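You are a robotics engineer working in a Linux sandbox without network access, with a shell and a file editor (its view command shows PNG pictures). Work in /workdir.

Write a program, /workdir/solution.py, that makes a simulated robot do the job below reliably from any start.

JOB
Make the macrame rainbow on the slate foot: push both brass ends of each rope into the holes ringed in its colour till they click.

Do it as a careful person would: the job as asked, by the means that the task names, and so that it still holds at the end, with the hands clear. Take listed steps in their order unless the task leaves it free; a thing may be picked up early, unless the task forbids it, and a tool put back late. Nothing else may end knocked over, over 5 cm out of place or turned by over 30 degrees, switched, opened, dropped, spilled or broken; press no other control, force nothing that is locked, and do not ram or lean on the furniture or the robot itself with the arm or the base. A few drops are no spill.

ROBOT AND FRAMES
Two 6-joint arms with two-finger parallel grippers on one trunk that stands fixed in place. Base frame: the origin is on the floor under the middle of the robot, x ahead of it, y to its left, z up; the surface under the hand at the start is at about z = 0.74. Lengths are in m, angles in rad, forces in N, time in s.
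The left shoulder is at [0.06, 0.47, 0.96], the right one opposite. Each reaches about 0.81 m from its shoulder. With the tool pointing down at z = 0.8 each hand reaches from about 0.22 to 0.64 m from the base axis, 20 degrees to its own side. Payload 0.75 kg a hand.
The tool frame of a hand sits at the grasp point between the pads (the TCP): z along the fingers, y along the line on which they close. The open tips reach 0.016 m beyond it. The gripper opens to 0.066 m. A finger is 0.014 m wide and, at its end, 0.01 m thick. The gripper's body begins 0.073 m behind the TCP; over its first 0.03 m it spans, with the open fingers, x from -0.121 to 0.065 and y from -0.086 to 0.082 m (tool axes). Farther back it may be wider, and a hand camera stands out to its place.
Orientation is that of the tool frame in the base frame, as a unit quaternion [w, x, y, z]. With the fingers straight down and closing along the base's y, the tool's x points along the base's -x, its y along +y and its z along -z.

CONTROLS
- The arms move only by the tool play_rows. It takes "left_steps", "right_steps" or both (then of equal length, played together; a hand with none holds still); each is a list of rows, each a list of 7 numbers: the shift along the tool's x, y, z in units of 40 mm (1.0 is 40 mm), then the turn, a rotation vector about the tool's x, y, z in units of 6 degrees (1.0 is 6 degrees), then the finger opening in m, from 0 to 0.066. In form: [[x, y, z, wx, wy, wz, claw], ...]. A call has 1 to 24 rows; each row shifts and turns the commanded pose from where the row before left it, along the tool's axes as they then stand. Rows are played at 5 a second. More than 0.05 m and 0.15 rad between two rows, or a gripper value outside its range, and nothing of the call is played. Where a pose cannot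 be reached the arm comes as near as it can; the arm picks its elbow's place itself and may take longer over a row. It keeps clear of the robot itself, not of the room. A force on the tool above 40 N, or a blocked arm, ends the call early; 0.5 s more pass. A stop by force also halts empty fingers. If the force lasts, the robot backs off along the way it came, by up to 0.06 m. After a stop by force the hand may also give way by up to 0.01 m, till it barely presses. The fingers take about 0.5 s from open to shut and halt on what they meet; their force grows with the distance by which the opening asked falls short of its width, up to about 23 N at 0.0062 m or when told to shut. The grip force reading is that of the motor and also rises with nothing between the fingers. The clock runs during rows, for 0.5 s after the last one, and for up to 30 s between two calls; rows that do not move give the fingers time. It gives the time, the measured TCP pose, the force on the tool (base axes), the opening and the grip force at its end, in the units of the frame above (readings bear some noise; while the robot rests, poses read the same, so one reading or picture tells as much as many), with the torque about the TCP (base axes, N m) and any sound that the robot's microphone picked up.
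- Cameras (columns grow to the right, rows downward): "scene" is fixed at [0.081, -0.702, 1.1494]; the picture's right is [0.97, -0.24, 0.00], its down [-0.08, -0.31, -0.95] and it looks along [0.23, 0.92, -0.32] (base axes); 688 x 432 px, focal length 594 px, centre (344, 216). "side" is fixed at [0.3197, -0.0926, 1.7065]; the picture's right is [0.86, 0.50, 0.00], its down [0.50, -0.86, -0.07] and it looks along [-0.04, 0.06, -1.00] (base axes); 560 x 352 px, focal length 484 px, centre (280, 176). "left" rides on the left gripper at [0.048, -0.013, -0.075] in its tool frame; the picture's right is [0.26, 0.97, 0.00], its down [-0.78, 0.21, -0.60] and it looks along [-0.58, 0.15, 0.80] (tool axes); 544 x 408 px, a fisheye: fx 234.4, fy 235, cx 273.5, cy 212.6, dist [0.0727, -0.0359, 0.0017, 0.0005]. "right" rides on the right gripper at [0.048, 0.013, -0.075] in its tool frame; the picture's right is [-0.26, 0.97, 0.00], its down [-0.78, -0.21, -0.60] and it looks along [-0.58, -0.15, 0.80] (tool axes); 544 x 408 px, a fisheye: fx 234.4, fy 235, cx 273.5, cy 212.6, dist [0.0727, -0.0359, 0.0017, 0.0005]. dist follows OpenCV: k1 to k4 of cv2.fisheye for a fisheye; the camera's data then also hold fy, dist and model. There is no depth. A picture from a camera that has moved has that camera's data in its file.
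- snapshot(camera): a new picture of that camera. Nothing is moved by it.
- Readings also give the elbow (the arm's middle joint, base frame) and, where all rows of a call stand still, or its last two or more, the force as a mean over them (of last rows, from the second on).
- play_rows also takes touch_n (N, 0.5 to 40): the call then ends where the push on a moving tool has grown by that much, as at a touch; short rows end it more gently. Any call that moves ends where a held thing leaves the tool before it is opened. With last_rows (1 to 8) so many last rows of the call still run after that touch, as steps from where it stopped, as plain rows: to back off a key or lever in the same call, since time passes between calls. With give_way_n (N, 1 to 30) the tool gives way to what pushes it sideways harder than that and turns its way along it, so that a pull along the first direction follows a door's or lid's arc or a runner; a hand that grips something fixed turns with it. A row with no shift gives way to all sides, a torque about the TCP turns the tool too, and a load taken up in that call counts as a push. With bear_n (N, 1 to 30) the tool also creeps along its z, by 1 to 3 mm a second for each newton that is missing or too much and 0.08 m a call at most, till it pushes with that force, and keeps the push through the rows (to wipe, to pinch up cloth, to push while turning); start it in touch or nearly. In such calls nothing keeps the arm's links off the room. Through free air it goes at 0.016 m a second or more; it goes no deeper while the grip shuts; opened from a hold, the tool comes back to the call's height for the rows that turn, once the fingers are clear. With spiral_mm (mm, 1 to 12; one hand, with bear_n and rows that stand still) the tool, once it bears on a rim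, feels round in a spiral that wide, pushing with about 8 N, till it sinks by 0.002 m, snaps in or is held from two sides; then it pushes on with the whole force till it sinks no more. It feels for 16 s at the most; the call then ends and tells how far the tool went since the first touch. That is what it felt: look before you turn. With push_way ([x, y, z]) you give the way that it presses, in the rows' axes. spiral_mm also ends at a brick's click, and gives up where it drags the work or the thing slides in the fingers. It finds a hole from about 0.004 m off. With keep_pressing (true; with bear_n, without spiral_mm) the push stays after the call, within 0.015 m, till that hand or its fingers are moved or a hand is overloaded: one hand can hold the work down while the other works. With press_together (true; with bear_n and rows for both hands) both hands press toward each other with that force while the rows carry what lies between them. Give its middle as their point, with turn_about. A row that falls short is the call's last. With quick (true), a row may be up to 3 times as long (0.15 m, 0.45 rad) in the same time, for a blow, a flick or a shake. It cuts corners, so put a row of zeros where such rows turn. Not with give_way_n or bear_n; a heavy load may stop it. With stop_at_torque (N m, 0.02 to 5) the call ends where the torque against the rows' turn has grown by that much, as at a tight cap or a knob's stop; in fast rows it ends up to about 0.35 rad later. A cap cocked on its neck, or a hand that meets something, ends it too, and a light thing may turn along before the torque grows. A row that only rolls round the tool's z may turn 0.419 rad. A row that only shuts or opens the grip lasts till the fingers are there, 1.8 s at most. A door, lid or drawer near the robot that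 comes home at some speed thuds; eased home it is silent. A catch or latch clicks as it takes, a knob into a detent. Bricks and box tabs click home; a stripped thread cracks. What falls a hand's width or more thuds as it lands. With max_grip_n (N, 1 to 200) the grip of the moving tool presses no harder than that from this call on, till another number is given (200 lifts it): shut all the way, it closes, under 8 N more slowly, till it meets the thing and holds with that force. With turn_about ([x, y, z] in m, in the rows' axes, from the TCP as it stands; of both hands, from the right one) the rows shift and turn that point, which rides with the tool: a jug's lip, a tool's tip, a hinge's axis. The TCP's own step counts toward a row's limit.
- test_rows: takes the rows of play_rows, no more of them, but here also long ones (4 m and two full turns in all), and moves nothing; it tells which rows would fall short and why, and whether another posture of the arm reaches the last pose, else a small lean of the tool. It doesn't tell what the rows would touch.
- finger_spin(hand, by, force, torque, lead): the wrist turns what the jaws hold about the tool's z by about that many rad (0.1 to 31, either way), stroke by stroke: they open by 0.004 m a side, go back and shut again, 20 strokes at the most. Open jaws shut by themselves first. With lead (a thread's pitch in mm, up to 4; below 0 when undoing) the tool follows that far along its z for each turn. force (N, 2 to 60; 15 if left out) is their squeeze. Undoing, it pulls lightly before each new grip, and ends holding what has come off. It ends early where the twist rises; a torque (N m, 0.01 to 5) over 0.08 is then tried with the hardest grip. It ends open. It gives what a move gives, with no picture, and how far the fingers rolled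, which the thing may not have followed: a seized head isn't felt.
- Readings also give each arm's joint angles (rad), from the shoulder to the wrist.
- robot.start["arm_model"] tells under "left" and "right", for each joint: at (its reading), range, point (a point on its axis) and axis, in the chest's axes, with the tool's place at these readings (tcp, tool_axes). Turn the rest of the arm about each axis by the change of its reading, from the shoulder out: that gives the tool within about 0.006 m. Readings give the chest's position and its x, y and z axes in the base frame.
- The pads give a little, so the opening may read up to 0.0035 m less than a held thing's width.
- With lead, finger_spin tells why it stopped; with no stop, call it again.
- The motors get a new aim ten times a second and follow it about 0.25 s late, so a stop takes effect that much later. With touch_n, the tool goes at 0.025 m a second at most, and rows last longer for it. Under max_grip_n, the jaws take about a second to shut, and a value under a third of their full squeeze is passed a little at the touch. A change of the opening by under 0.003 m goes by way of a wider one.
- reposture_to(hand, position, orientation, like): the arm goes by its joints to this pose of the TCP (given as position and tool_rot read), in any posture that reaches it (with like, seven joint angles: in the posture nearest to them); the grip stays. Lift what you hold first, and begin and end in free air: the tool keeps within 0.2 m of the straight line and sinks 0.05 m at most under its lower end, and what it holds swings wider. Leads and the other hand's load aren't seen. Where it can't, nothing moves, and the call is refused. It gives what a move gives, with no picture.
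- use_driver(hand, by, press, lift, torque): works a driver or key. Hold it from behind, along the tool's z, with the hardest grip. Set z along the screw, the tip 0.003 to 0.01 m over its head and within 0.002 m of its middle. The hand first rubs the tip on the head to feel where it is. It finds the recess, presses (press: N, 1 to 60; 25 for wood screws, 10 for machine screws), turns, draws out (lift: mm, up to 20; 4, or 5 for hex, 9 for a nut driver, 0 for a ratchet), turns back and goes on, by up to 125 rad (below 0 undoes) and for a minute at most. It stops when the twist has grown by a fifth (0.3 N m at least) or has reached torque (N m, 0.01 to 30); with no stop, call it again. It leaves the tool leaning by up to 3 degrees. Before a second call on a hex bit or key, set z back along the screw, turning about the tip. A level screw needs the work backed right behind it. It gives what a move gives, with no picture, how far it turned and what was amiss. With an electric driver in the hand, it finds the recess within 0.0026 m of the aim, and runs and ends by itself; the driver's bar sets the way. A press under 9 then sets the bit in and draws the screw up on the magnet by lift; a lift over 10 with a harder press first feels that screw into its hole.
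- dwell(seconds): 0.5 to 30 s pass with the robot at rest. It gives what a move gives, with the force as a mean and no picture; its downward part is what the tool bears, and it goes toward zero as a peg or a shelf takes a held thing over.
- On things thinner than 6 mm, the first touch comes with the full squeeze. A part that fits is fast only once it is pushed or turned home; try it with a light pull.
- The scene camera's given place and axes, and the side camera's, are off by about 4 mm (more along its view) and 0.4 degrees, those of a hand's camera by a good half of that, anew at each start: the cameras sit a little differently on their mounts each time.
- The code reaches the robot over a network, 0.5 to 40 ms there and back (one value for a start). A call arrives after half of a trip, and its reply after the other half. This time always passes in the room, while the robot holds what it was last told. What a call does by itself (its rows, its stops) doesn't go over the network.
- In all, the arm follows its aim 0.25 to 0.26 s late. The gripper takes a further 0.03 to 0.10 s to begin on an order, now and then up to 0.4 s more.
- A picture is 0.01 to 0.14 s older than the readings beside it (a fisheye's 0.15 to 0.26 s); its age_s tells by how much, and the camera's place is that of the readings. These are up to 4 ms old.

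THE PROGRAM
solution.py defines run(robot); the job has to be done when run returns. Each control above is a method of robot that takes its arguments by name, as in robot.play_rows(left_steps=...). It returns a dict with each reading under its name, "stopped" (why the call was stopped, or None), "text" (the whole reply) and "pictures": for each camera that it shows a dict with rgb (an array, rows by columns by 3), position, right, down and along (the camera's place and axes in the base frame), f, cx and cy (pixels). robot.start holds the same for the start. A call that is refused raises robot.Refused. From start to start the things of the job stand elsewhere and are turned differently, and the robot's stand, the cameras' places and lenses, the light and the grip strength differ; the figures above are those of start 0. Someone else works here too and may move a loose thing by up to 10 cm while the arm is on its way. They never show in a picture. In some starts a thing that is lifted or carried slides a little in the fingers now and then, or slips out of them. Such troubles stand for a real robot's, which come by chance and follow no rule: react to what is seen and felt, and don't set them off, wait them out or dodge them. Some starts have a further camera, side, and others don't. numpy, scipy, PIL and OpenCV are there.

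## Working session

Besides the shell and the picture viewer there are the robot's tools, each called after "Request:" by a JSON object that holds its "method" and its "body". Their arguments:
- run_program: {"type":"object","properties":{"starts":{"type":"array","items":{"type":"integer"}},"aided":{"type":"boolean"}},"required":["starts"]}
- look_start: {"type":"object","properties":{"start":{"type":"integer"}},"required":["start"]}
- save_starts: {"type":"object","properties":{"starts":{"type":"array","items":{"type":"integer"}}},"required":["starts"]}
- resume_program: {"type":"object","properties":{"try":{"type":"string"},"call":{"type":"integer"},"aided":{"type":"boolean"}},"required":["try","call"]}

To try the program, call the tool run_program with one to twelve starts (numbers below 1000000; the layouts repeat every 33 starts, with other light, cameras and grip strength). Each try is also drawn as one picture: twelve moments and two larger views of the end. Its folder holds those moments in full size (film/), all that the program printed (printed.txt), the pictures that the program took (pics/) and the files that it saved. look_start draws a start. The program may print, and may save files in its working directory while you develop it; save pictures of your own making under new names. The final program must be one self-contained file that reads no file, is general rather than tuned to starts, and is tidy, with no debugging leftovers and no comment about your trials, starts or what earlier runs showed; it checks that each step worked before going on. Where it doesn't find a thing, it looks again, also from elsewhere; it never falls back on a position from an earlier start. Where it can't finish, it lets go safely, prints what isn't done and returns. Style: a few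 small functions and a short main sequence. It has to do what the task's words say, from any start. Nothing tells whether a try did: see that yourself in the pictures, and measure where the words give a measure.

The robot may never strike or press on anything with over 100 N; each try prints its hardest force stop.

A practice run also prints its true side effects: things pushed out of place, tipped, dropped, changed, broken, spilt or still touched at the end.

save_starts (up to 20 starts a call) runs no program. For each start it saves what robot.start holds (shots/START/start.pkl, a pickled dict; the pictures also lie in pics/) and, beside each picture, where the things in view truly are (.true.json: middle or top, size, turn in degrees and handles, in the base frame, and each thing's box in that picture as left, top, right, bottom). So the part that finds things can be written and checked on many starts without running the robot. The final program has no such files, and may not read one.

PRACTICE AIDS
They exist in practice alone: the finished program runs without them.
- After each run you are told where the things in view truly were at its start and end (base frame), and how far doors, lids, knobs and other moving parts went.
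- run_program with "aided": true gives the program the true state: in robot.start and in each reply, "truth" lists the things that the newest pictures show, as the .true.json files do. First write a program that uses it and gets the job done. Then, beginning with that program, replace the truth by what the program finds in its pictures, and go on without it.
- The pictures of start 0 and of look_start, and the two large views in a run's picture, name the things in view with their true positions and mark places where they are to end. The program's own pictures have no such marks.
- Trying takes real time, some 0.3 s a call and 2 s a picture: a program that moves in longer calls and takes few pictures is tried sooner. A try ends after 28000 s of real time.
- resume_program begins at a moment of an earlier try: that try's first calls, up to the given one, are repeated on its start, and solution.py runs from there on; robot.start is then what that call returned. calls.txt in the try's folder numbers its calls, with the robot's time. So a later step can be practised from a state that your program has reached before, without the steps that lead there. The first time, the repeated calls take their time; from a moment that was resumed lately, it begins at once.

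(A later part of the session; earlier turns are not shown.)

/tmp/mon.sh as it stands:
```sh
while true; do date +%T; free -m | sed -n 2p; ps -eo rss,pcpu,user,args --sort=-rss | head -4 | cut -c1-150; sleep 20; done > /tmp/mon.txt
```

Request:
{"method": "run_program", "body": {"starts": [39,6,10,43,33,37,8,15,3,5,17,20], "aided": true}}

```text
start 39: the program ran to its end; ended at 608 s after 500 calls; force stops 0; side effects: none; picture: runs/032_start39/film.png
truly, at the start (base frame, m): blue rope middle [0.346, -0.134, 0.747]; blue rope brass end middle [0.337, -0.071, 0.748], turned 178.0 degrees; blue rope brass end middle [0.377, -0.079, 0.748], turned 169.0 degrees; yellow rope middle [0.283, -0.161, 0.753]; yellow rope brass end middle [0.265, -0.079, 0.748], turned -136.0 degrees; yellow rope brass end middle [0.305, -0.079, 0.748], turned -107.0 degrees; red rope middle [0.253, -0.107, 0.747]; red rope brass end middle [0.221, -0.006, 0.748], turned 7.0 degrees; red rope brass end middle [0.26, -0.001, 0.748], turned -174.0 degrees; rainbow picture card middle [0.46, 0.148, 0.803], turned -108.0 degrees; slate rainbow foot middle [0.49, -0.129, 0.756], turned -68.0 degrees; maroon cord middle [0.616, -0.002, 0.741]
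truly, at the end (base frame, m): blue rope middle [0.487, -0.13, 0.838]; blue rope brass end middle [0.498, -0.164, 0.778], turned 22.0 degrees; blue rope brass end middle [0.473, -0.098, 0.778], turned 26.0 degrees; yellow rope middle [0.48, -0.134, 0.858]; yellow rope brass end middle [0.508, -0.191, 0.778], turned 21.0 degrees; yellow rope brass end middle [0.462, -0.072, 0.778], turned 26.0 degrees; red rope middle [0.494, -0.126, 0.877]; red rope brass end middle [0.519, -0.217, 0.778], turned 50.0 degrees; red rope brass end middle [0.452, -0.046, 0.778], turned 22.0 degrees; slate rainbow foot middle [0.486, -0.131, 0.756], turned -69.0 degrees
SEATED {'red': {1, -1}, 'yellow': {1, -1}, 'blue': {1, -1}}

start 6: the program ran to its end; ended at 646 s after 515 calls; force stops 1, the hardest at 40 N; side effects: none; picture: runs/032_start6/film.png
truly, at the start (base frame, m): blue rope middle [0.346, -0.134, 0.747]; blue rope brass end middle [0.337, -0.071, 0.748], turned 178.0 degrees; blue rope brass end middle [0.377, -0.079, 0.748], turned 169.0 degrees; yellow rope middle [0.283, -0.161, 0.753]; yellow rope brass end middle [0.265, -0.079, 0.748], turned -136.0 degrees; yellow rope brass end middle [0.305, -0.079, 0.748], turned -107.0 degrees; red rope middle [0.253, -0.107, 0.747]; red rope brass end middle [0.221, -0.006, 0.748], turned 7.0 degrees; red rope brass end middle [0.26, -0.001, 0.748], turned -174.0 degrees; rainbow picture card middle [0.46, 0.148, 0.803], turned -108.0 degrees; white cord middle [0.616, -0.288, 0.741]; slate rainbow foot middle [0.49, -0.129, 0.756], turned -68.0 degrees; maroon cord middle [0.616, -0.002, 0.741]
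truly, at the end (base frame, m): blue rope middle [0.483, -0.134, 0.839]; blue rope brass end middle [0.497, -0.168, 0.779], turned 22.0 degrees; blue rope brass end middle [0.468, -0.103, 0.779], turned 20.0 degrees; yellow rope middle [0.479, -0.138, 0.858]; yellow rope brass end middle [0.508, -0.194, 0.778], turned 26.0 degrees; yellow rope brass end middle [0.457, -0.077, 0.778], turned 27.0 degrees; red rope middle [0.491, -0.13, 0.877]; red rope brass end middle [0.52, -0.219, 0.778], turned 54.0 degrees; red rope brass end middle [0.446, -0.052, 0.778], turned 24.0 degrees; white cord middle [0.616, -0.288, 0.741]; slate rainbow foot middle [0.483, -0.135, 0.756], turned -66.0 degrees
SEATED {'red': {1, -1}, 'yellow': {1, -1}, 'blue': {1, -1}}

start 10: the program ran to its end; ended at 874 s after 703 calls; force stops 0; side effects: none; picture: runs/032_start10/film.png
truly, at the start (base frame, m): blue rope middle [0.343, 0.016, 0.747]; blue rope brass end middle [0.346, 0.081, 0.748], turned -31.0 degrees; blue rope brass end middle [0.382, 0.063, 0.748], turned 155.0 degrees; yellow rope middle [0.289, -0.056, 0.753]; yellow rope brass end middle [0.265, 0.021, 0.748], turned -3.0 degrees; yellow rope brass end middle [0.305, 0.021, 0.748], turned -174.0 degrees; red rope middle [0.221, -0.101, 0.747]; red rope brass end middle [0.19, 0.0, 0.748], turned 9.0 degrees; red rope brass end middle [0.229, 0.005, 0.748], turned -174.0 degrees; rainbow picture card middle [0.518, 0.2, 0.803], turned -86.0 degrees; slate rainbow foot middle [0.462, -0.052, 0.756], turned -90.0 degrees; maroon cord middle [0.616, 0.098, 0.741]; white cord middle [0.616, -0.188, 0.741]
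truly, at the end (base frame, m): blue rope middle [0.453, -0.047, 0.837]; blue rope brass end middle [0.459, -0.088, 0.778], turned -38.0 degrees; blue rope brass end middle [0.46, -0.017, 0.778], turned 1.0 degrees; yellow rope middle [0.473, -0.057, 0.837]; yellow rope brass end middle [0.462, 0.01, 0.778], turned 46.0 degrees; yellow rope brass end middle [0.459, -0.116, 0.779], turned 148.0 degrees; red rope middle [0.472, -0.052, 0.876]; red rope brass end middle [0.458, -0.144, 0.778], turned 30.0 degrees; red rope brass end middle [0.462, 0.039, 0.779], turned 0.0 degrees; slate rainbow foot middle [0.46, -0.053, 0.756], turned -91.0 degrees; white cord middle [0.616, -0.188, 0.741]
SEATED {'red': {1, -1}, 'yellow': {1, -1}, 'blue': {1, -1}}

start 43: the program ran to its end; ended at 650 s after 528 calls; force stops 0; side effects: none; picture: runs/032_start43/film.png
truly, at the start (base frame, m): blue rope middle [0.343, 0.016, 0.747]; blue rope brass end middle [0.346, 0.081, 0.748], turned -31.0 degrees; blue rope brass end middle [0.382, 0.063, 0.748], turned 155.0 degrees; yellow rope middle [0.289, -0.056, 0.753]; yellow rope brass end middle [0.265, 0.021, 0.748], turned -3.0 degrees; yellow rope brass end middle [0.305, 0.021, 0.748], turned -175.0 degrees; red rope middle [0.221, -0.101, 0.747]; red rope brass end middle [0.19, 0.0, 0.748], turned 9.0 degrees; red rope brass end middle [0.229, 0.004, 0.748], turned -174.0 degrees; slate rainbow foot middle [0.461, -0.052, 0.756], turned -90.0 degrees; rainbow picture card middle [0.518, 0.2, 0.803], turned -87.0 degrees; white cord middle [0.616, -0.188, 0.741]
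truly, at the end (base frame, m): blue rope middle [0.454, -0.049, 0.837]; blue rope brass end middle [0.459, -0.089, 0.778], turned 1.0 degrees; blue rope brass end middle [0.46, -0.017, 0.778], turned 25.0 degrees; yellow rope middle [0.474, -0.056, 0.837]; yellow rope brass end middle [0.461, 0.01, 0.779], turned 61.0 degrees; yellow rope brass end middle [0.459, -0.116, 0.778], turned 142.0 degrees; red rope middle [0.472, -0.053, 0.876]; red rope brass end middle [0.458, -0.145, 0.778], turned 32.0 degrees; red rope brass end middle [0.462, 0.038, 0.778], turned -1.0 degrees; slate rainbow foot middle [0.46, -0.053, 0.756], turned -91.0 degrees; white cord middle [0.616, -0.188, 0.741]
SEATED {'red': {1, -1}, 'yellow': {1, -1}, 'blue': {1, -1}}

start 33: the program ran to its end; ended at 757 s after 598 calls; force stops 0; side effects: none; picture: runs/032_start33/film.png
truly, at the start (base frame, m): blue rope middle [0.357, -0.038, 0.747]; blue rope brass end middle [0.352, 0.025, 0.748], turned -15.0 degrees; blue rope brass end middle [0.391, 0.016, 0.748], turned 168.0 degrees; yellow rope middle [0.242, -0.026, 0.757]; yellow rope brass end middle [0.26, 0.057, 0.748], turned -114.0 degrees; yellow rope brass end middle [0.305, 0.031, 0.748], turned 157.0 degrees; red rope middle [0.247, -0.117, 0.753]; red rope brass end middle [0.198, -0.015, 0.748], turned -154.0 degrees; red rope brass end middle [0.264, -0.019, 0.748], turned 178.0 degrees; rainbow picture card middle [0.504, 0.179, 0.803], turned -79.0 degrees; slate rainbow foot middle [0.508, -0.08, 0.756], turned -107.0 degrees; maroon cord middle [0.616, 0.048, 0.741]
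truly, at the end (base frame, m): blue rope middle [0.505, -0.084, 0.838]; blue rope brass end middle [0.496, -0.118, 0.778], turned -32.0 degrees; blue rope brass end middle [0.514, -0.049, 0.778], turned -15.0 degrees; yellow rope middle [0.516, -0.085, 0.855]; yellow rope brass end middle [0.521, -0.022, 0.778], turned 115.0 degrees; yellow rope brass end middle [0.489, -0.145, 0.778], turned 136.0 degrees; red rope middle [0.499, -0.079, 0.876]; red rope brass end middle [0.482, -0.172, 0.779], turned 17.0 degrees; red rope brass end middle [0.528, 0.005, 0.781], turned 5.0 degrees; slate rainbow foot middle [0.505, -0.084, 0.756], turned -105.0 degrees
SEATED {'red': {1, -1}, 'yellow': {1, -1}, 'blue': {1, -1}}

start 37: the program ran to its end; ended at 695 s after 571 calls; force stops 0; side effects: none; picture: runs/032_start37/film.png
truly, at the start (base frame, m): blue rope middle [0.315, -0.069, 0.768]; blue rope brass end middle [0.375, -0.047, 0.749], turned 154.0 degrees; blue rope brass end middle [0.37, -0.103, 0.749], turned 171.0 degrees; yellow rope middle [0.319, -0.085, 0.747]; yellow rope brass end middle [0.296, -0.003, 0.748], turned 1.0 degrees; yellow rope brass end middle [0.338, 0.0, 0.748], turned 86.0 degrees; red rope middle [0.215, -0.076, 0.747]; red rope brass end middle [0.2, 0.029, 0.748], turned -1.0 degrees; red rope brass end middle [0.24, 0.027, 0.748], turned 176.0 degrees; rainbow picture card middle [0.513, 0.193, 0.803], turned -81.0 degrees; slate rainbow foot middle [0.488, -0.061, 0.756], turned -88.0 degrees; white cord middle [0.616, -0.238, 0.741]; maroon cord middle [0.616, 0.048, 0.741]
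truly, at the end (base frame, m): blue rope middle [0.486, -0.062, 0.839]; blue rope brass end middle [0.487, -0.098, 0.779], turned -2.0 degrees; blue rope brass end middle [0.486, -0.027, 0.778], turned 3.0 degrees; yellow rope middle [0.487, -0.063, 0.858]; yellow rope brass end middle [0.487, -0.126, 0.778], turned 3.0 degrees; yellow rope brass end middle [0.485, 0.001, 0.778], turned 5.0 degrees; red rope middle [0.496, -0.061, 0.877]; red rope brass end middle [0.488, -0.154, 0.778], turned 30.0 degrees; red rope brass end middle [0.485, 0.029, 0.778], turned 2.0 degrees; slate rainbow foot middle [0.486, -0.062, 0.756], turned -89.0 degrees; white cord middle [0.616, -0.238, 0.741]; maroon cord middle [0.616, 0.048, 0.741]
SEATED {'red': {1, -1}, 'yellow': {1, -1}, 'blue': {1, -1}}

start 8: the program ran to its end; ended at 520 s after 432 calls; force stops 0; side effects: none; picture: runs/032_start8/film.png
truly, at the start (base frame, m): blue rope middle [0.353, -0.089, 0.747]; blue rope brass end middle [0.333, -0.028, 0.748], turned -117.0 degrees; blue rope brass end middle [0.373, -0.028, 0.748], turned -179.0 degrees; yellow rope middle [0.331, -0.036, 0.752]; yellow rope brass end middle [0.311, 0.045, 0.748], turned 3.0 degrees; yellow rope brass end middle [0.351, 0.047, 0.748], turned -177.0 degrees; red rope middle [0.258, -0.115, 0.747]; red rope brass end middle [0.203, -0.025, 0.748], turned 22.0 degrees; red rope brass end middle [0.24, -0.011, 0.748], turned -160.0 degrees; rainbow picture card middle [0.488, 0.177, 0.803], turned -107.0 degrees; slate rainbow foot middle [0.461, -0.093, 0.756], turned -99.0 degrees; maroon cord middle [0.616, 0.048, 0.741]; white cord middle [0.616, -0.238, 0.741]
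truly, at the end (base frame, m): blue rope middle [0.461, -0.094, 0.838]; blue rope brass end middle [0.454, -0.128, 0.778], turned -9.0 degrees; blue rope brass end middle [0.466, -0.058, 0.778], turned 0.0 degrees; yellow rope middle [0.454, -0.094, 0.857]; yellow rope brass end middle [0.449, -0.155, 0.778], turned -10.0 degrees; yellow rope brass end middle [0.47, -0.03, 0.778], turned -8.0 degrees; red rope middle [0.472, -0.095, 0.876]; red rope brass end middle [0.444, -0.183, 0.779], turned 25.0 degrees; red rope brass end middle [0.475, -0.003, 0.778], turned -9.0 degrees; slate rainbow foot middle [0.46, -0.093, 0.756], turned -100.0 degrees; white cord middle [0.616, -0.238, 0.741]; rainbow picture card middle [0.488, 0.177, 0.803], turned -107.0 degrees; maroon cord middle [0.616, 0.048, 0.741]
SEATED {'red': {1, -1}, 'yellow': {1, -1}, 'blue': {1, -1}}

start 15: the program ran to its end; ended at 760 s after 613 calls; force stops 0; side effects: none; picture: runs/032_start15/film.png
truly, at the start (base frame, m): blue rope middle [0.319, -0.036, 0.747]; blue rope brass end middle [0.335, 0.026, 0.748], turned -127.0 degrees; blue rope brass end middle [0.369, 0.004, 0.748], turned 148.0 degrees; yellow rope middle [0.364, -0.129, 0.76]; yellow rope brass end middle [0.385, -0.202, 0.749], turned -34.0 degrees; yellow rope brass end middle [0.426, -0.184, 0.749], turned -20.0 degrees; red rope middle [0.278, -0.047, 0.758]; red rope brass end middle [0.193, 0.016, 0.748], turned 38.0 degrees; red rope brass end middle [0.223, 0.044, 0.749], turned -4.0 degrees; slate rainbow foot middle [0.493, -0.115, 0.756], turned -78.0 degrees; rainbow picture card middle [0.506, 0.149, 0.803], turned -87.0 degrees; maroon cord middle [0.616, 0.048, 0.741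]; white cord middle [0.616, -0.238, 0.741]
truly, at the end (base frame, m): blue rope middle [0.492, -0.116, 0.838]; blue rope brass end middle [0.498, -0.151, 0.778], turned 42.0 degrees; blue rope brass end middle [0.483, -0.082, 0.779], turned 40.0 degrees; yellow rope middle [0.516, -0.108, 0.848]; yellow rope brass end middle [0.478, -0.054, 0.778], turned 153.0 degrees; yellow rope brass end middle [0.504, -0.179, 0.778], turned 169.0 degrees; red rope middle [0.492, -0.118, 0.875]; red rope brass end middle [0.509, -0.206, 0.778], turned 12.0 degrees; red rope brass end middle [0.472, -0.027, 0.779], turned -15.0 degrees; slate rainbow foot middle [0.491, -0.116, 0.756], turned -78.0 degrees; rainbow picture card middle [0.506, 0.149, 0.803], turned -87.0 degrees; white cord middle [0.616, -0.238, 0.741]; maroon cord middle [0.616, 0.048, 0.741]
SEATED {'red': {1, -1}, 'yellow': {1, -1}, 'blue': {1, -1}}

start 3: the program ran to its end; ended at 642 s after 506 calls; force stops 0; side effects: none; picture: runs/032_start3/film.png
truly, at the start (base frame, m): blue rope middle [0.361, -0.104, 0.747]; blue rope brass end middle [0.373, -0.042, 0.748], turned -31.0 degrees; blue rope brass end middle [0.408, -0.061, 0.748], turned 152.0 degrees; yellow rope middle [0.273, -0.009, 0.747]; yellow rope brass end middle [0.283, 0.078, 0.748], turned -106.0 degrees; yellow rope brass end middle [0.321, 0.06, 0.748], turned -135.0 degrees; red rope middle [0.249, -0.322, 0.753]; red rope brass end middle [0.338, -0.266, 0.749], turned -9.0 degrees; red rope brass end middle [0.335, -0.325, 0.749], turned 26.0 degrees; rainbow picture card middle [0.431, 0.202, 0.803], turned -104.0 degrees; slate rainbow foot middle [0.504, -0.08, 0.756], turned -95.0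 degrees; maroon cord middle [0.616, 0.048, 0.741]; white cord middle [0.616, -0.238, 0.741]
truly, at the end (base frame, m): blue rope middle [0.503, -0.08, 0.838]; blue rope brass end middle [0.499, -0.116, 0.778], turned -7.0 degrees; blue rope brass end middle [0.506, -0.045, 0.778], turned -3.0 degrees; yellow rope middle [0.505, -0.081, 0.857]; yellow rope brass end middle [0.496, -0.144, 0.778], turned -10.0 degrees; yellow rope brass end middle [0.509, -0.017, 0.778], turned -4.0 degrees; red rope middle [0.519, -0.09, 0.873]; red rope brass end middle [0.512, 0.01, 0.778], turned 157.0 degrees; red rope brass end middle [0.493, -0.172, 0.779], turned -177.0 degrees; slate rainbow foot middle [0.502, -0.081, 0.756], turned -96.0 degrees; rainbow picture card middle [0.431, 0.202, 0.803], turned -104.0 degrees; white cord middle [0.616, -0.238, 0.741]
SEATED {'red': {1, -1}, 'yellow': {1, -1}, 'blue': {1, -1}}

start 5: the program ran to its end; ended at 877 s after 683 calls; force stops 0; side effects: none; picture: runs/032_start5/film.png
truly, at the start (base frame, m): blue rope middle [0.395, -0.128, 0.747]; blue rope brass end middle [0.351, -0.082, 0.748], turned 24.0 degrees; blue rope brass end middle [0.388, -0.065, 0.748], turned -154.0 degrees; yellow rope middle [0.29, -0.044, 0.747]; yellow rope brass end middle [0.277, 0.042, 0.748], turned -17.0 degrees; yellow rope brass end middle [0.316, 0.034, 0.748], turned 170.0 degrees; red rope middle [0.219, -0.093, 0.747]; red rope brass end middle [0.199, 0.009, 0.748], turned 8.0 degrees; red rope brass end middle [0.238, 0.014, 0.748], turned -173.0 degrees; rainbow picture card middle [0.466, 0.168, 0.803], turned -96.0 degrees; slate rainbow foot middle [0.488, -0.136, 0.756], turned -96.0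 degrees; maroon cord middle [0.616, 0.048, 0.741]; white cord middle [0.616, -0.238, 0.741]
truly, at the end (base frame, m): blue rope middle [0.489, -0.13, 0.842]; blue rope brass end middle [0.482, -0.169, 0.786], turned 16.0 degrees; blue rope brass end middle [0.492, -0.1, 0.778], turned 11.0 degrees; yellow rope middle [0.49, -0.131, 0.857]; yellow rope brass end middle [0.478, -0.198, 0.778], turned -2.0 degrees; yellow rope brass end middle [0.496, -0.072, 0.778], turned -1.0 degrees; red rope middle [0.487, -0.139, 0.877]; red rope brass end middle [0.474, -0.226, 0.778], turned -10.0 degrees; red rope brass end middle [0.499, -0.044, 0.778], turned -6.0 degrees; slate rainbow foot middle [0.487, -0.135, 0.756], turned -98.0 degrees; white cord middle [0.616, -0.238, 0.741]
SEATED {'red': {1, -1}, 'yellow': {1, -1}, 'blue': {1, -1}}

start 17: the program ran to its end; ended at 940 s after 742 calls; force stops 0; side effects: none; picture: runs/032_start17/film.png
truly, at the start (base frame, m): blue rope middle [0.316, 0.078, 0.747]; blue rope brass end middle [0.315, 0.012, 0.749], turned -35.0 degrees; blue rope brass end middle [0.264, 0.036, 0.748], turned -34.0 degrees; yellow rope middle [0.313, -0.015, 0.747]; yellow rope brass end middle [0.313, 0.068, 0.748], turned -10.0 degrees; yellow rope brass end middle [0.355, 0.06, 0.748], turned -93.0 degrees; red rope middle [0.262, -0.108, 0.747]; red rope brass end middle [0.188, -0.033, 0.748], turned 36.0 degrees; red rope brass end middle [0.221, -0.01, 0.748], turned -148.0 degrees; slate rainbow foot middle [0.475, -0.072, 0.756], turned -92.0 degrees; rainbow picture card middle [0.475, 0.193, 0.803], turned -60.0 degrees; white cord middle [0.616, -0.188, 0.741]
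truly, at the end (base frame, m): blue rope middle [0.473, -0.071, 0.838]; blue rope brass end middle [0.472, -0.108, 0.778], turned -9.0 degrees; blue rope brass end middle [0.476, -0.036, 0.778], turned 24.0 degrees; yellow rope middle [0.476, -0.077, 0.857]; yellow rope brass end middle [0.471, -0.136, 0.779], turned 0.0 degrees; yellow rope brass end middle [0.477, -0.009, 0.778], turned -4.0 degrees; red rope middle [0.487, -0.074, 0.876]; red rope brass end middle [0.469, -0.164, 0.779], turned 28.0 degrees; red rope brass end middle [0.479, 0.019, 0.778], turned -1.0 degrees; slate rainbow foot middle [0.474, -0.072, 0.756], turned -93.0 degrees; white cord middle [0.616, -0.188, 0.741]; rainbow picture card middle [0.475, 0.193, 0.803], turned -60.0 degrees
SEATED {'red': {1, -1}, 'yellow': {1, -1}, 'blue': {1, -1}}

start 20: the program ran to its end; ended at 584 s after 480 calls; force stops 0; side effects: none; picture: runs/032_start20/film.png
truly, at the start (base frame, m): blue rope middle [0.44, -0.282, 0.747]; blue rope brass end middle [0.398, -0.234, 0.748], turned 21.0 degrees; blue rope brass end middle [0.435, -0.219, 0.748], turned -156.0 degrees; yellow rope middle [0.405, -0.133, 0.747]; yellow rope brass end middle [0.411, -0.049, 0.748], turned -27.0 degrees; yellow rope brass end middle [0.449, -0.061, 0.748], turned 165.0 degrees; red rope middle [0.294, -0.116, 0.747]; red rope brass end middle [0.291, -0.01, 0.748], turned -7.0 degrees; red rope brass end middle [0.33, -0.017, 0.748], turned 170.0 degrees; rainbow picture card middle [0.49, 0.101, 0.803], turned -72.0 degrees; slate rainbow foot middle [0.558, -0.161, 0.756], turned -89.0 degrees; maroon cord middle [0.666, -0.052, 0.741]; white cord middle [0.666, -0.338, 0.741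]
truly, at the end (base frame, m): blue rope middle [0.559, -0.161, 0.838]; blue rope brass end middle [0.557, -0.197, 0.778], turned 0.0 degrees; blue rope brass end middle [0.557, -0.126, 0.778], turned 0.0 degrees; yellow rope middle [0.559, -0.161, 0.858]; yellow rope brass end middle [0.557, -0.225, 0.778], turned 4.0 degrees; yellow rope brass end middle [0.557, -0.098, 0.778], turned 5.0 degrees; red rope middle [0.563, -0.16, 0.877]; red rope brass end middle [0.557, -0.253, 0.778], turned 31.0 degrees; red rope brass end middle [0.557, -0.07, 0.779], turned 0.0 degrees; white cord middle [0.666, -0.338, 0.741]; slate rainbow foot middle [0.557, -0.161, 0.756], turned -90.0 degrees
SEATED {'red': {1, -1}, 'yellow': {1, -1}, 'blue': {1, -1}}
```

```bash
cd /workdir; pkill -f mon.sh; sed -n '1,12p;150,165p' /tmp/mon.txt; grep RSS runs/032_*/trace.txt; cat tools/trouble.sh; tools/trouble.sh $(cd runs; ls -d 032_*)
```

```text
17:18:55
Mem:            3987         410        2876          13         924        3576
  RSS %CPU USER     COMMAND
13160  0.7 root     /process_api --firecracker-init --addr 0.0.0.0:2024 --max-ws-buffer-size 32768 --block-local-connections --log-vsock-port 5002 --c
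 4204  0.0 agent    bash /tmp/mon.sh
17:19:15
Mem:            3987         343        3147          13         722        3644
  RSS %CPU USER     COMMAND
13184  0.7 root     /process_api --firecracker-init --addr 0.0.0.0:2024 --max-ws-buffer-size 32768 --block-local-connections --log-vsock-port 5002 --c
 4204  0.0 agent    bash /tmp/mon.sh
17:27:16
Mem:            3987        2958         760          13         498        1028
  RSS %CPU USER     COMMAND
17:27:36
Mem:            3987        2904         822          13         490        1082
  RSS %CPU USER     COMMAND
17:27:56
Mem:            3987        2943         784          13         489        1043
  RSS %CPU USER     COMMAND
runs/032_start10/trace.txt:RSS 319
runs/032_start15/trace.txt:RSS 323
runs/032_start17/trace.txt:RSS 327
runs/032_start20/trace.txt:RSS 245
runs/032_start3/trace.txt:RSS 238
runs/032_start33/trace.txt:RSS 322
runs/032_start37/trace.txt:RSS 339
runs/032_start39/trace.txt:RSS 306
runs/032_start43/trace.txt:RSS 285
runs/032_start5/trace.txt:RSS 321
runs/032_start6/trace.txt:RSS 325
runs/032_start8/trace.txt:RSS 227
#!/bin/bash
# troubles of runs, each with the view number that follows
for r in "$@"; do echo "#### $r"; grep -A3 "rope: \|Error\|Not done" /workdir/runs/$r/trace.txt | grep "rope: \|Error\|Not done\|recover" | sed -e 's/ recover.*//; s/ rope:/:/' | tr '\n' ' ' | cut -c1-900; echo; done
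#### 032_start10
yellow: something is in the fingers' way [215 264s v41] blue: out of reach blue: the arm fell short: out of reach 

#### 032_start15
blue: out of reach blue: the arm fell short: out of reach 

#### 032_start17
blue: the fingers closed on nothing, or on the wrong thing blue: the grip is too shallow [566 718s v102] 

#### 032_start20
yellow: the fingers closed on nothing, or on the wrong thing [269 335s v51] 

#### 032_start3
yellow: the grip is too shallow [298 374s v55] 

#### 032_start33
red: something is in the fingers' way [71 78s v17] red: the pin did not go home [196 251s v43] yellow: the arm fell short: stopped in row 7 (right hand): the held thing left the tool; the commanded pose is now the measured one [318 414s v65] 

#### 032_start37

#### 032_start39

#### 032_start43
yellow: something is in the fingers' way [211 252s v41] 

#### 032_start5
red: no way to the hole [158 200s v28] yellow: the arm fell short: stopped in row 3 (right hand): the held thing left the tool; the commanded pose is now the measured one [394 500s v69] blue: the pin did not go home [593 748s v107] 

#### 032_start6

#### 032_start8
```

```bash
cd /workdir; grep -n "inspect\|press\|snap\|rope:\|bear\|NOT" runs/032_start5/trace.txt | cut -c1-200; echo; tail -75 runs/032_start5/trace.txt | cut -c1-200
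```

```text
36:   [113] bear F [-6.2, -8.7, 22.2] z 0.7760
37:   [113 140.2 play_rows] {'heard': 'snap'}
38:[113 140s v22] press True depth 25.4 (9.8s)
52:red rope: no way to the hole
88:   [274] bear F [-3.3, -1.6, 20.8] z 0.7928
89:   [274 348.5 play_rows] {'heard': 'snap'}
90:[274 348s v51] press True depth 23.6 (8.7s)
95:[288 363s v53] inspect {'red': {1, -1}, 'yellow': set(), 'blue': set()} (4.6s)
120:   [355] bear F [-4.5, -5.5, 23.0] z 0.7738
121:   [355 442.9 play_rows] {'heard': 'snap'}
122:[355 443s v66] press True depth 25.1 (10.4s)
133:yellow rope: the arm fell short: stopped in row 3 (right hand): the held thing left the tool; the commanded pose is now the measured one
168:   [500] bear F [-4.3, -5.0, 22.6] z 0.7758
169:   [500 631.9 play_rows] {'heard': 'snap'}
170:[500 632s v90] press True depth 19.5 (9.2s)
175:[514 647s v92] inspect {'red': {1, -1}, 'yellow': {1, -1}, 'blue': set()} (4.2s)
201:   [585] bear F [0.4, -2.9, 19.9] z 0.7916
202:   [586] bear F [7.0, 1.6, 23.0] z 0.7901
203:   [587] bear F [0.8, -4.4, 22.6] z 0.7876
204:   [588] bear F [-2.5, -1.6, 1.3] z 0.7797
206:[588 740s v107] press False depth 22.2 (39.4s)
209:blue rope: the pin did not go home
213:   [608] bear F [-2.4, -3.7, 22.0] z 0.7882
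214:   [609] bear F [6.1, -0.3, 21.8] z 0.7868
215:   [610] bear F [4.5, -6.4, 22.9] z 0.7848
216:   [611] bear F [6.8, -4.0, 23.5] z 0.7835
217:   [612] bear F [4.0, -5.6, 23.5] z 0.7815
218:[612 788s v110] press False depth 19.0 (45.7s)
222:[620 799s v110] press_again OK (77.6s)
223:[620 799s v110] inspect {'red': {1, -1}, 'yellow': {1, -1}, 'blue': {-1}} (81.6s)
242:   [667] bear F [-2.5, -3.2, 20.0] z 0.7728
243:   [667 859.6 play_rows] {'heard': 'snap'}
244:[667 860s v119] press True depth 23.5 (9.3s)
249:[681 874s v121] inspect {'red': {1, -1}, 'yellow': {1, -1}, 'blue': {1, -1}} (4.2s)

[542 670s v100] loose_ends blue 0.83@[ 365. -215.  748.][-0.6  0.8  0. ] 0.82@[ 323. -259.  748.][-0.8  0.6 -0. ] (2.1s)
[542 670s v100] plan_grasp cost 0.29 at [ 323. -259.  748.] (foot [-139. -140.  -24.]) ax [-0.8   0.6  -0.01] z [-0.39  0.25 -0.89] op 0.029 y0.0 wrist 1 (0.6s)
[548 679s v101] refine_plug moved [0.  0.1 0. ] score 0.85 close 0.86 (0.1s)
[549 682s v101]      settle miss [ 0.1  1.1 -0.3] [ 0.1 -0.  -0.1] F [1. 0. 3.]
[550 682s v102] sidestep 0.5 score 0.83 (0.0s)
[551 683s v102]      settle miss [ 0.4 -0.7 -0.2] [-0.1 -0.  -0.1] F [ 5.  3. -4.]
[552 685s v102]      glide miss [ 0.4 -0.6  1.9] [ 0.2  0.  -0.3] F [ 2. -1.  6.]
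[555 687s v103] check_hold c [ 3.6 -0.2 13.2] ang 61.9 yaw 0.5 fit 0.71 tip [-162.  -128.2  -23.5] rings 0 F [-0. -0.  1.] w 0.0145 (1.1s)
[555 687s v103] pick_up held [ 3.6 -0.2 13.2] ang 62 fit 0.71 w 0.0145 (13.1s)
[556 690s v103]      glide miss [-0.1 -0.8 -1. ] [ 0.1 -0.3 -0.1] F [ 5.  2. -6.]
[557 690s v104] check_hold c [ 4.1  0.3 11.4] ang 60.9 yaw -0.1 fit 0.86 tip [-161.5 -129.1   16.7] rings 4 F [ 5.  2. -6.] w 0.0145 (1.1s)
[557 690s v104] curl 3.00 (0.1s)
[569 701s v105] check_hold c [ 4.5  0.5 11.3] ang 63.8 yaw -0.3 fit 0.56 tip [-87.7 -35.4  18.6] rings 85 F [-2. -3.  2.] w 0.0145 (1.1s)
[570 703s v105]      glide miss [-1.2 -0.5 -0.3] [ 0.2  0.1 -0.2] F [-3. -5.  4.]
[571 705s v105]      glide miss [-2.1  0.3  0.9] [-0.4 -0.2 -0.2] F [-5. -5.  4.]
[571 705s v105] carry_first heading -4 side -1 (18.5s)
[572 705s v106] check_hold c [ 4.   0.4 11.4] ang 61.3 yaw -0.2 fit 0.67 tip [  0.1 -35.9   8.2] rings 52 F [-5. -5.  4.] w 0.0145 (1.0s)
[579 715s v106]      settle miss [-0.1 -0.3 -0. ] [0.  0.  0.2] F [-2.  0. -3.]
[580 715s v107] check_hold c [ 4.   0.2 12.1] ang 61.0 yaw -0.0 fit 0.55 tip [ -0.5 -36.4   2.5] rings 55 F [-2.  0. -3.] w 0.0145 (1.4s)
[581 717s v107]      glide miss [0.6 1.4 2.2] [-0.2  0.   0.3] F [-3. -6.  2.]
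[582 719s v107]      glide miss [0.2 0.4 1. ] [ 0.1 -0.1 -0.2] F [-3. -4.  4.]
[583 720s v107]      glide miss [0.5 0.4 3. ] [-0.1 -0.4  0.1] F [-3. -1.  7.]
[584 722s v107]      glide miss [0.3 0.1 1. ] [-0.1 -0.2  0.6] F [-1. -4.  6.]
[584 722s v107] enter_hole probe -1.0 depth 4.9 tip [ -0.6 -35.5  -4.9] (35.9s)
   [585] bear F [0.4, -2.9, 19.9] z 0.7916
   [586] bear F [7.0, 1.6, 23.0] z 0.7901
   [587] bear F [0.8, -4.4, 22.6] z 0.7876
   [588] bear F [-2.5, -1.6, 1.3] z 0.7797
   [588 740.3 play_rows] {'stopped': 'stopped in row 11 (right hand): the held thing left the tool; the commanded pose is now the measured one', 'stopped in row 11 (right hand)': 'the held thing left 
[588 740s v107] press False depth 22.2 (39.4s)
[591 744s v107]      glide miss [ 0.3 -1.5 -0.3] [0.5 0.1 0.5] F [ 4.  4. -5.]
[592 746s v107]      glide miss [-1.5  0.6 -0.2] [-0.2  0.  -0.2] F [ 3.  6. -4.]
blue rope: the pin did not go home
[593 748s v107] recover opening 0.066 (0.0s)
[604 758s v110]      settle miss [-0.4  0.2 -1.3] [-0.3 -0.3 -0.1] F [ 3.  7. -4.]
[605 760s v110]      glide miss [-2.6  2.2  1.8] [-0.8 -0.  -0.2] F [-5. -4.  4.]
   [608] bear F [-2.4, -3.7, 22.0] z 0.7882
   [609] bear F [6.1, -0.3, 21.8] z 0.7868
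   [610] bear F [4.5, -6.4, 22.9] z 0.7848
   [611] bear F [6.8, -4.0, 23.5] z 0.7835
   [612] bear F [4.0, -5.6, 23.5] z 0.7815
[612 788s v110] press False depth 19.0 (45.7s)
[614 791s v110]      glide miss [-0.8 -0.9 -6. ] [ 0.4  0.3 -0.4] F [ 8.  7. -5.]
[618 796s v110]      glide miss [-0.5  2.8 -1. ] [-0.2 -0.   0.1] F [ 4.  4. -5.]
[619 798s v110]      glide miss [-0.5 -2.1  2.4] [-0.1  0.1 -0.1] F [ 4.  6. -4.]
[620 799s v110] press_again OK (77.6s)
[620 799s v110] inspect {'red': {1, -1}, 'yellow': {1, -1}, 'blue': {-1}} (81.6s)
[638 819s v114] loose_ends blue 0.88@[ 440. -130.  786.][ 0.  0. -1.] (1.3s)
[638 819s v114] plan_grasp cost 0.10 at [ 440. -130.  786.] (foot [-41.   4.  14.]) ax [ 0.    0.03 -1.  ] z [ 0.88  0.1  -0.46] op 0.029 y-0.0 wrist 1 (1.4s)
[641 824s v115] refine_plug moved [-0.5 -0.2  0.4] score 0.93 close 0.90 (0.1s)
[642 827s v115]      settle miss [ 1.   0.7 -0.7] [-0.   0.2  0.6] F [-3. -4.  4.]
[643 827s v116] sidestep -0.6 score 0.94 (0.0s)
[647 832s v116]      settle miss [-0.4  0.2  0.3] [ 0.3  0.1 -0. ] F [-1. -0. -4.]
[648 834s v116]      glide miss [0.2 1.  0.8] [ 0.1 -0.1  0.1] F [-4. -5.  4.]
[651 836s v117] check_hold c [ 4.2  0.1 12.3] ang 65.2 yaw -0.3 fit 0.53 tip [-41.    4.2 -12.7] rings 39 F [-1. -2.  2.] w 0.0147 (1.0s)
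[651 836s v117] pick_up held [ 4.2  0.1 12.3] ang 65 fit 0.53 w 0.0147 (12.3s)
[655 840s v117] carry_second heading 0 (5.9s)
[656 840s v118] check_hold c [ 3.7  0.3 11.5] ang 68.6 yaw -0.2 fit 0.77 tip [-3.4 34.5 15.8] rings 75 F [-4. -7.  2.] w 0.0147 (1.0s)
[661 847s v118]      settle miss [ 0.4 -0.3  0.3] [ 0.  -0.2 -0.2] F [ 4.  5. -5.]
[662 847s v119] check_hold c [ 3.6  0.2 11.9] ang 69.0 yaw -0.1 fit 0.73 tip [-0.5 35.7  3.3] rings 43 F [ 4.  5. -5.] w 0.0147 (1.0s)
[663 850s v119]      glide miss [-0.3  0.6 -1.3] [ 0.   0.2 -0.3] F [-4. -7.  4.]
[664 852s v119]      glide miss [0.3 1.1 2.1] [-0.2 -0.1  0.2] F [-3. -4.  3.]
[665 853s v119]      glide miss [0.7 0.  2.8] [-0.1 -0.4  0.2] F [-4. -4.  5.]
[666 854s v119]      glide miss [ 1.2 -0.1  1.4] [ 0.1 -0.1  0.6] F [-4. -5.  7.]
[666 854s v119] enter_hole probe -1.0 depth 4.6 tip [ 0.2 36.3 -4.6] (23.7s)
   [667] bear F [-2.5, -3.2, 20.0] z 0.7728
   [667 859.6 play_rows] {'heard': 'snap'}
[667 860s v119] press True depth 23.5 (9.3s)
[669 862s v119]      glide miss [-0.2 -0.1 -6.7] [-0.2  0.5 -0.6] F [  8.   9. -11.]
[673 867s v119]      glide miss [ 0.5  1.5 -0.4] [-0.1 -0.1 -0.3] F [ 5.  6. -6.]
[674 869s v119]      glide miss [-0.2 -1.1  1.7] [-0.1 -0.   0.5] F [ 4.  7. -6.]
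[675 870s v119] push_home OK (45.5s)
[681 874s v121] inspect {'red': {1, -1}, 'yellow': {1, -1}, 'blue': {1, -1}} (4.2s)
RSS 321
SEATED {'red': {1, -1}, 'yellow': {1, -1}, 'blue': {1, -1}}
```

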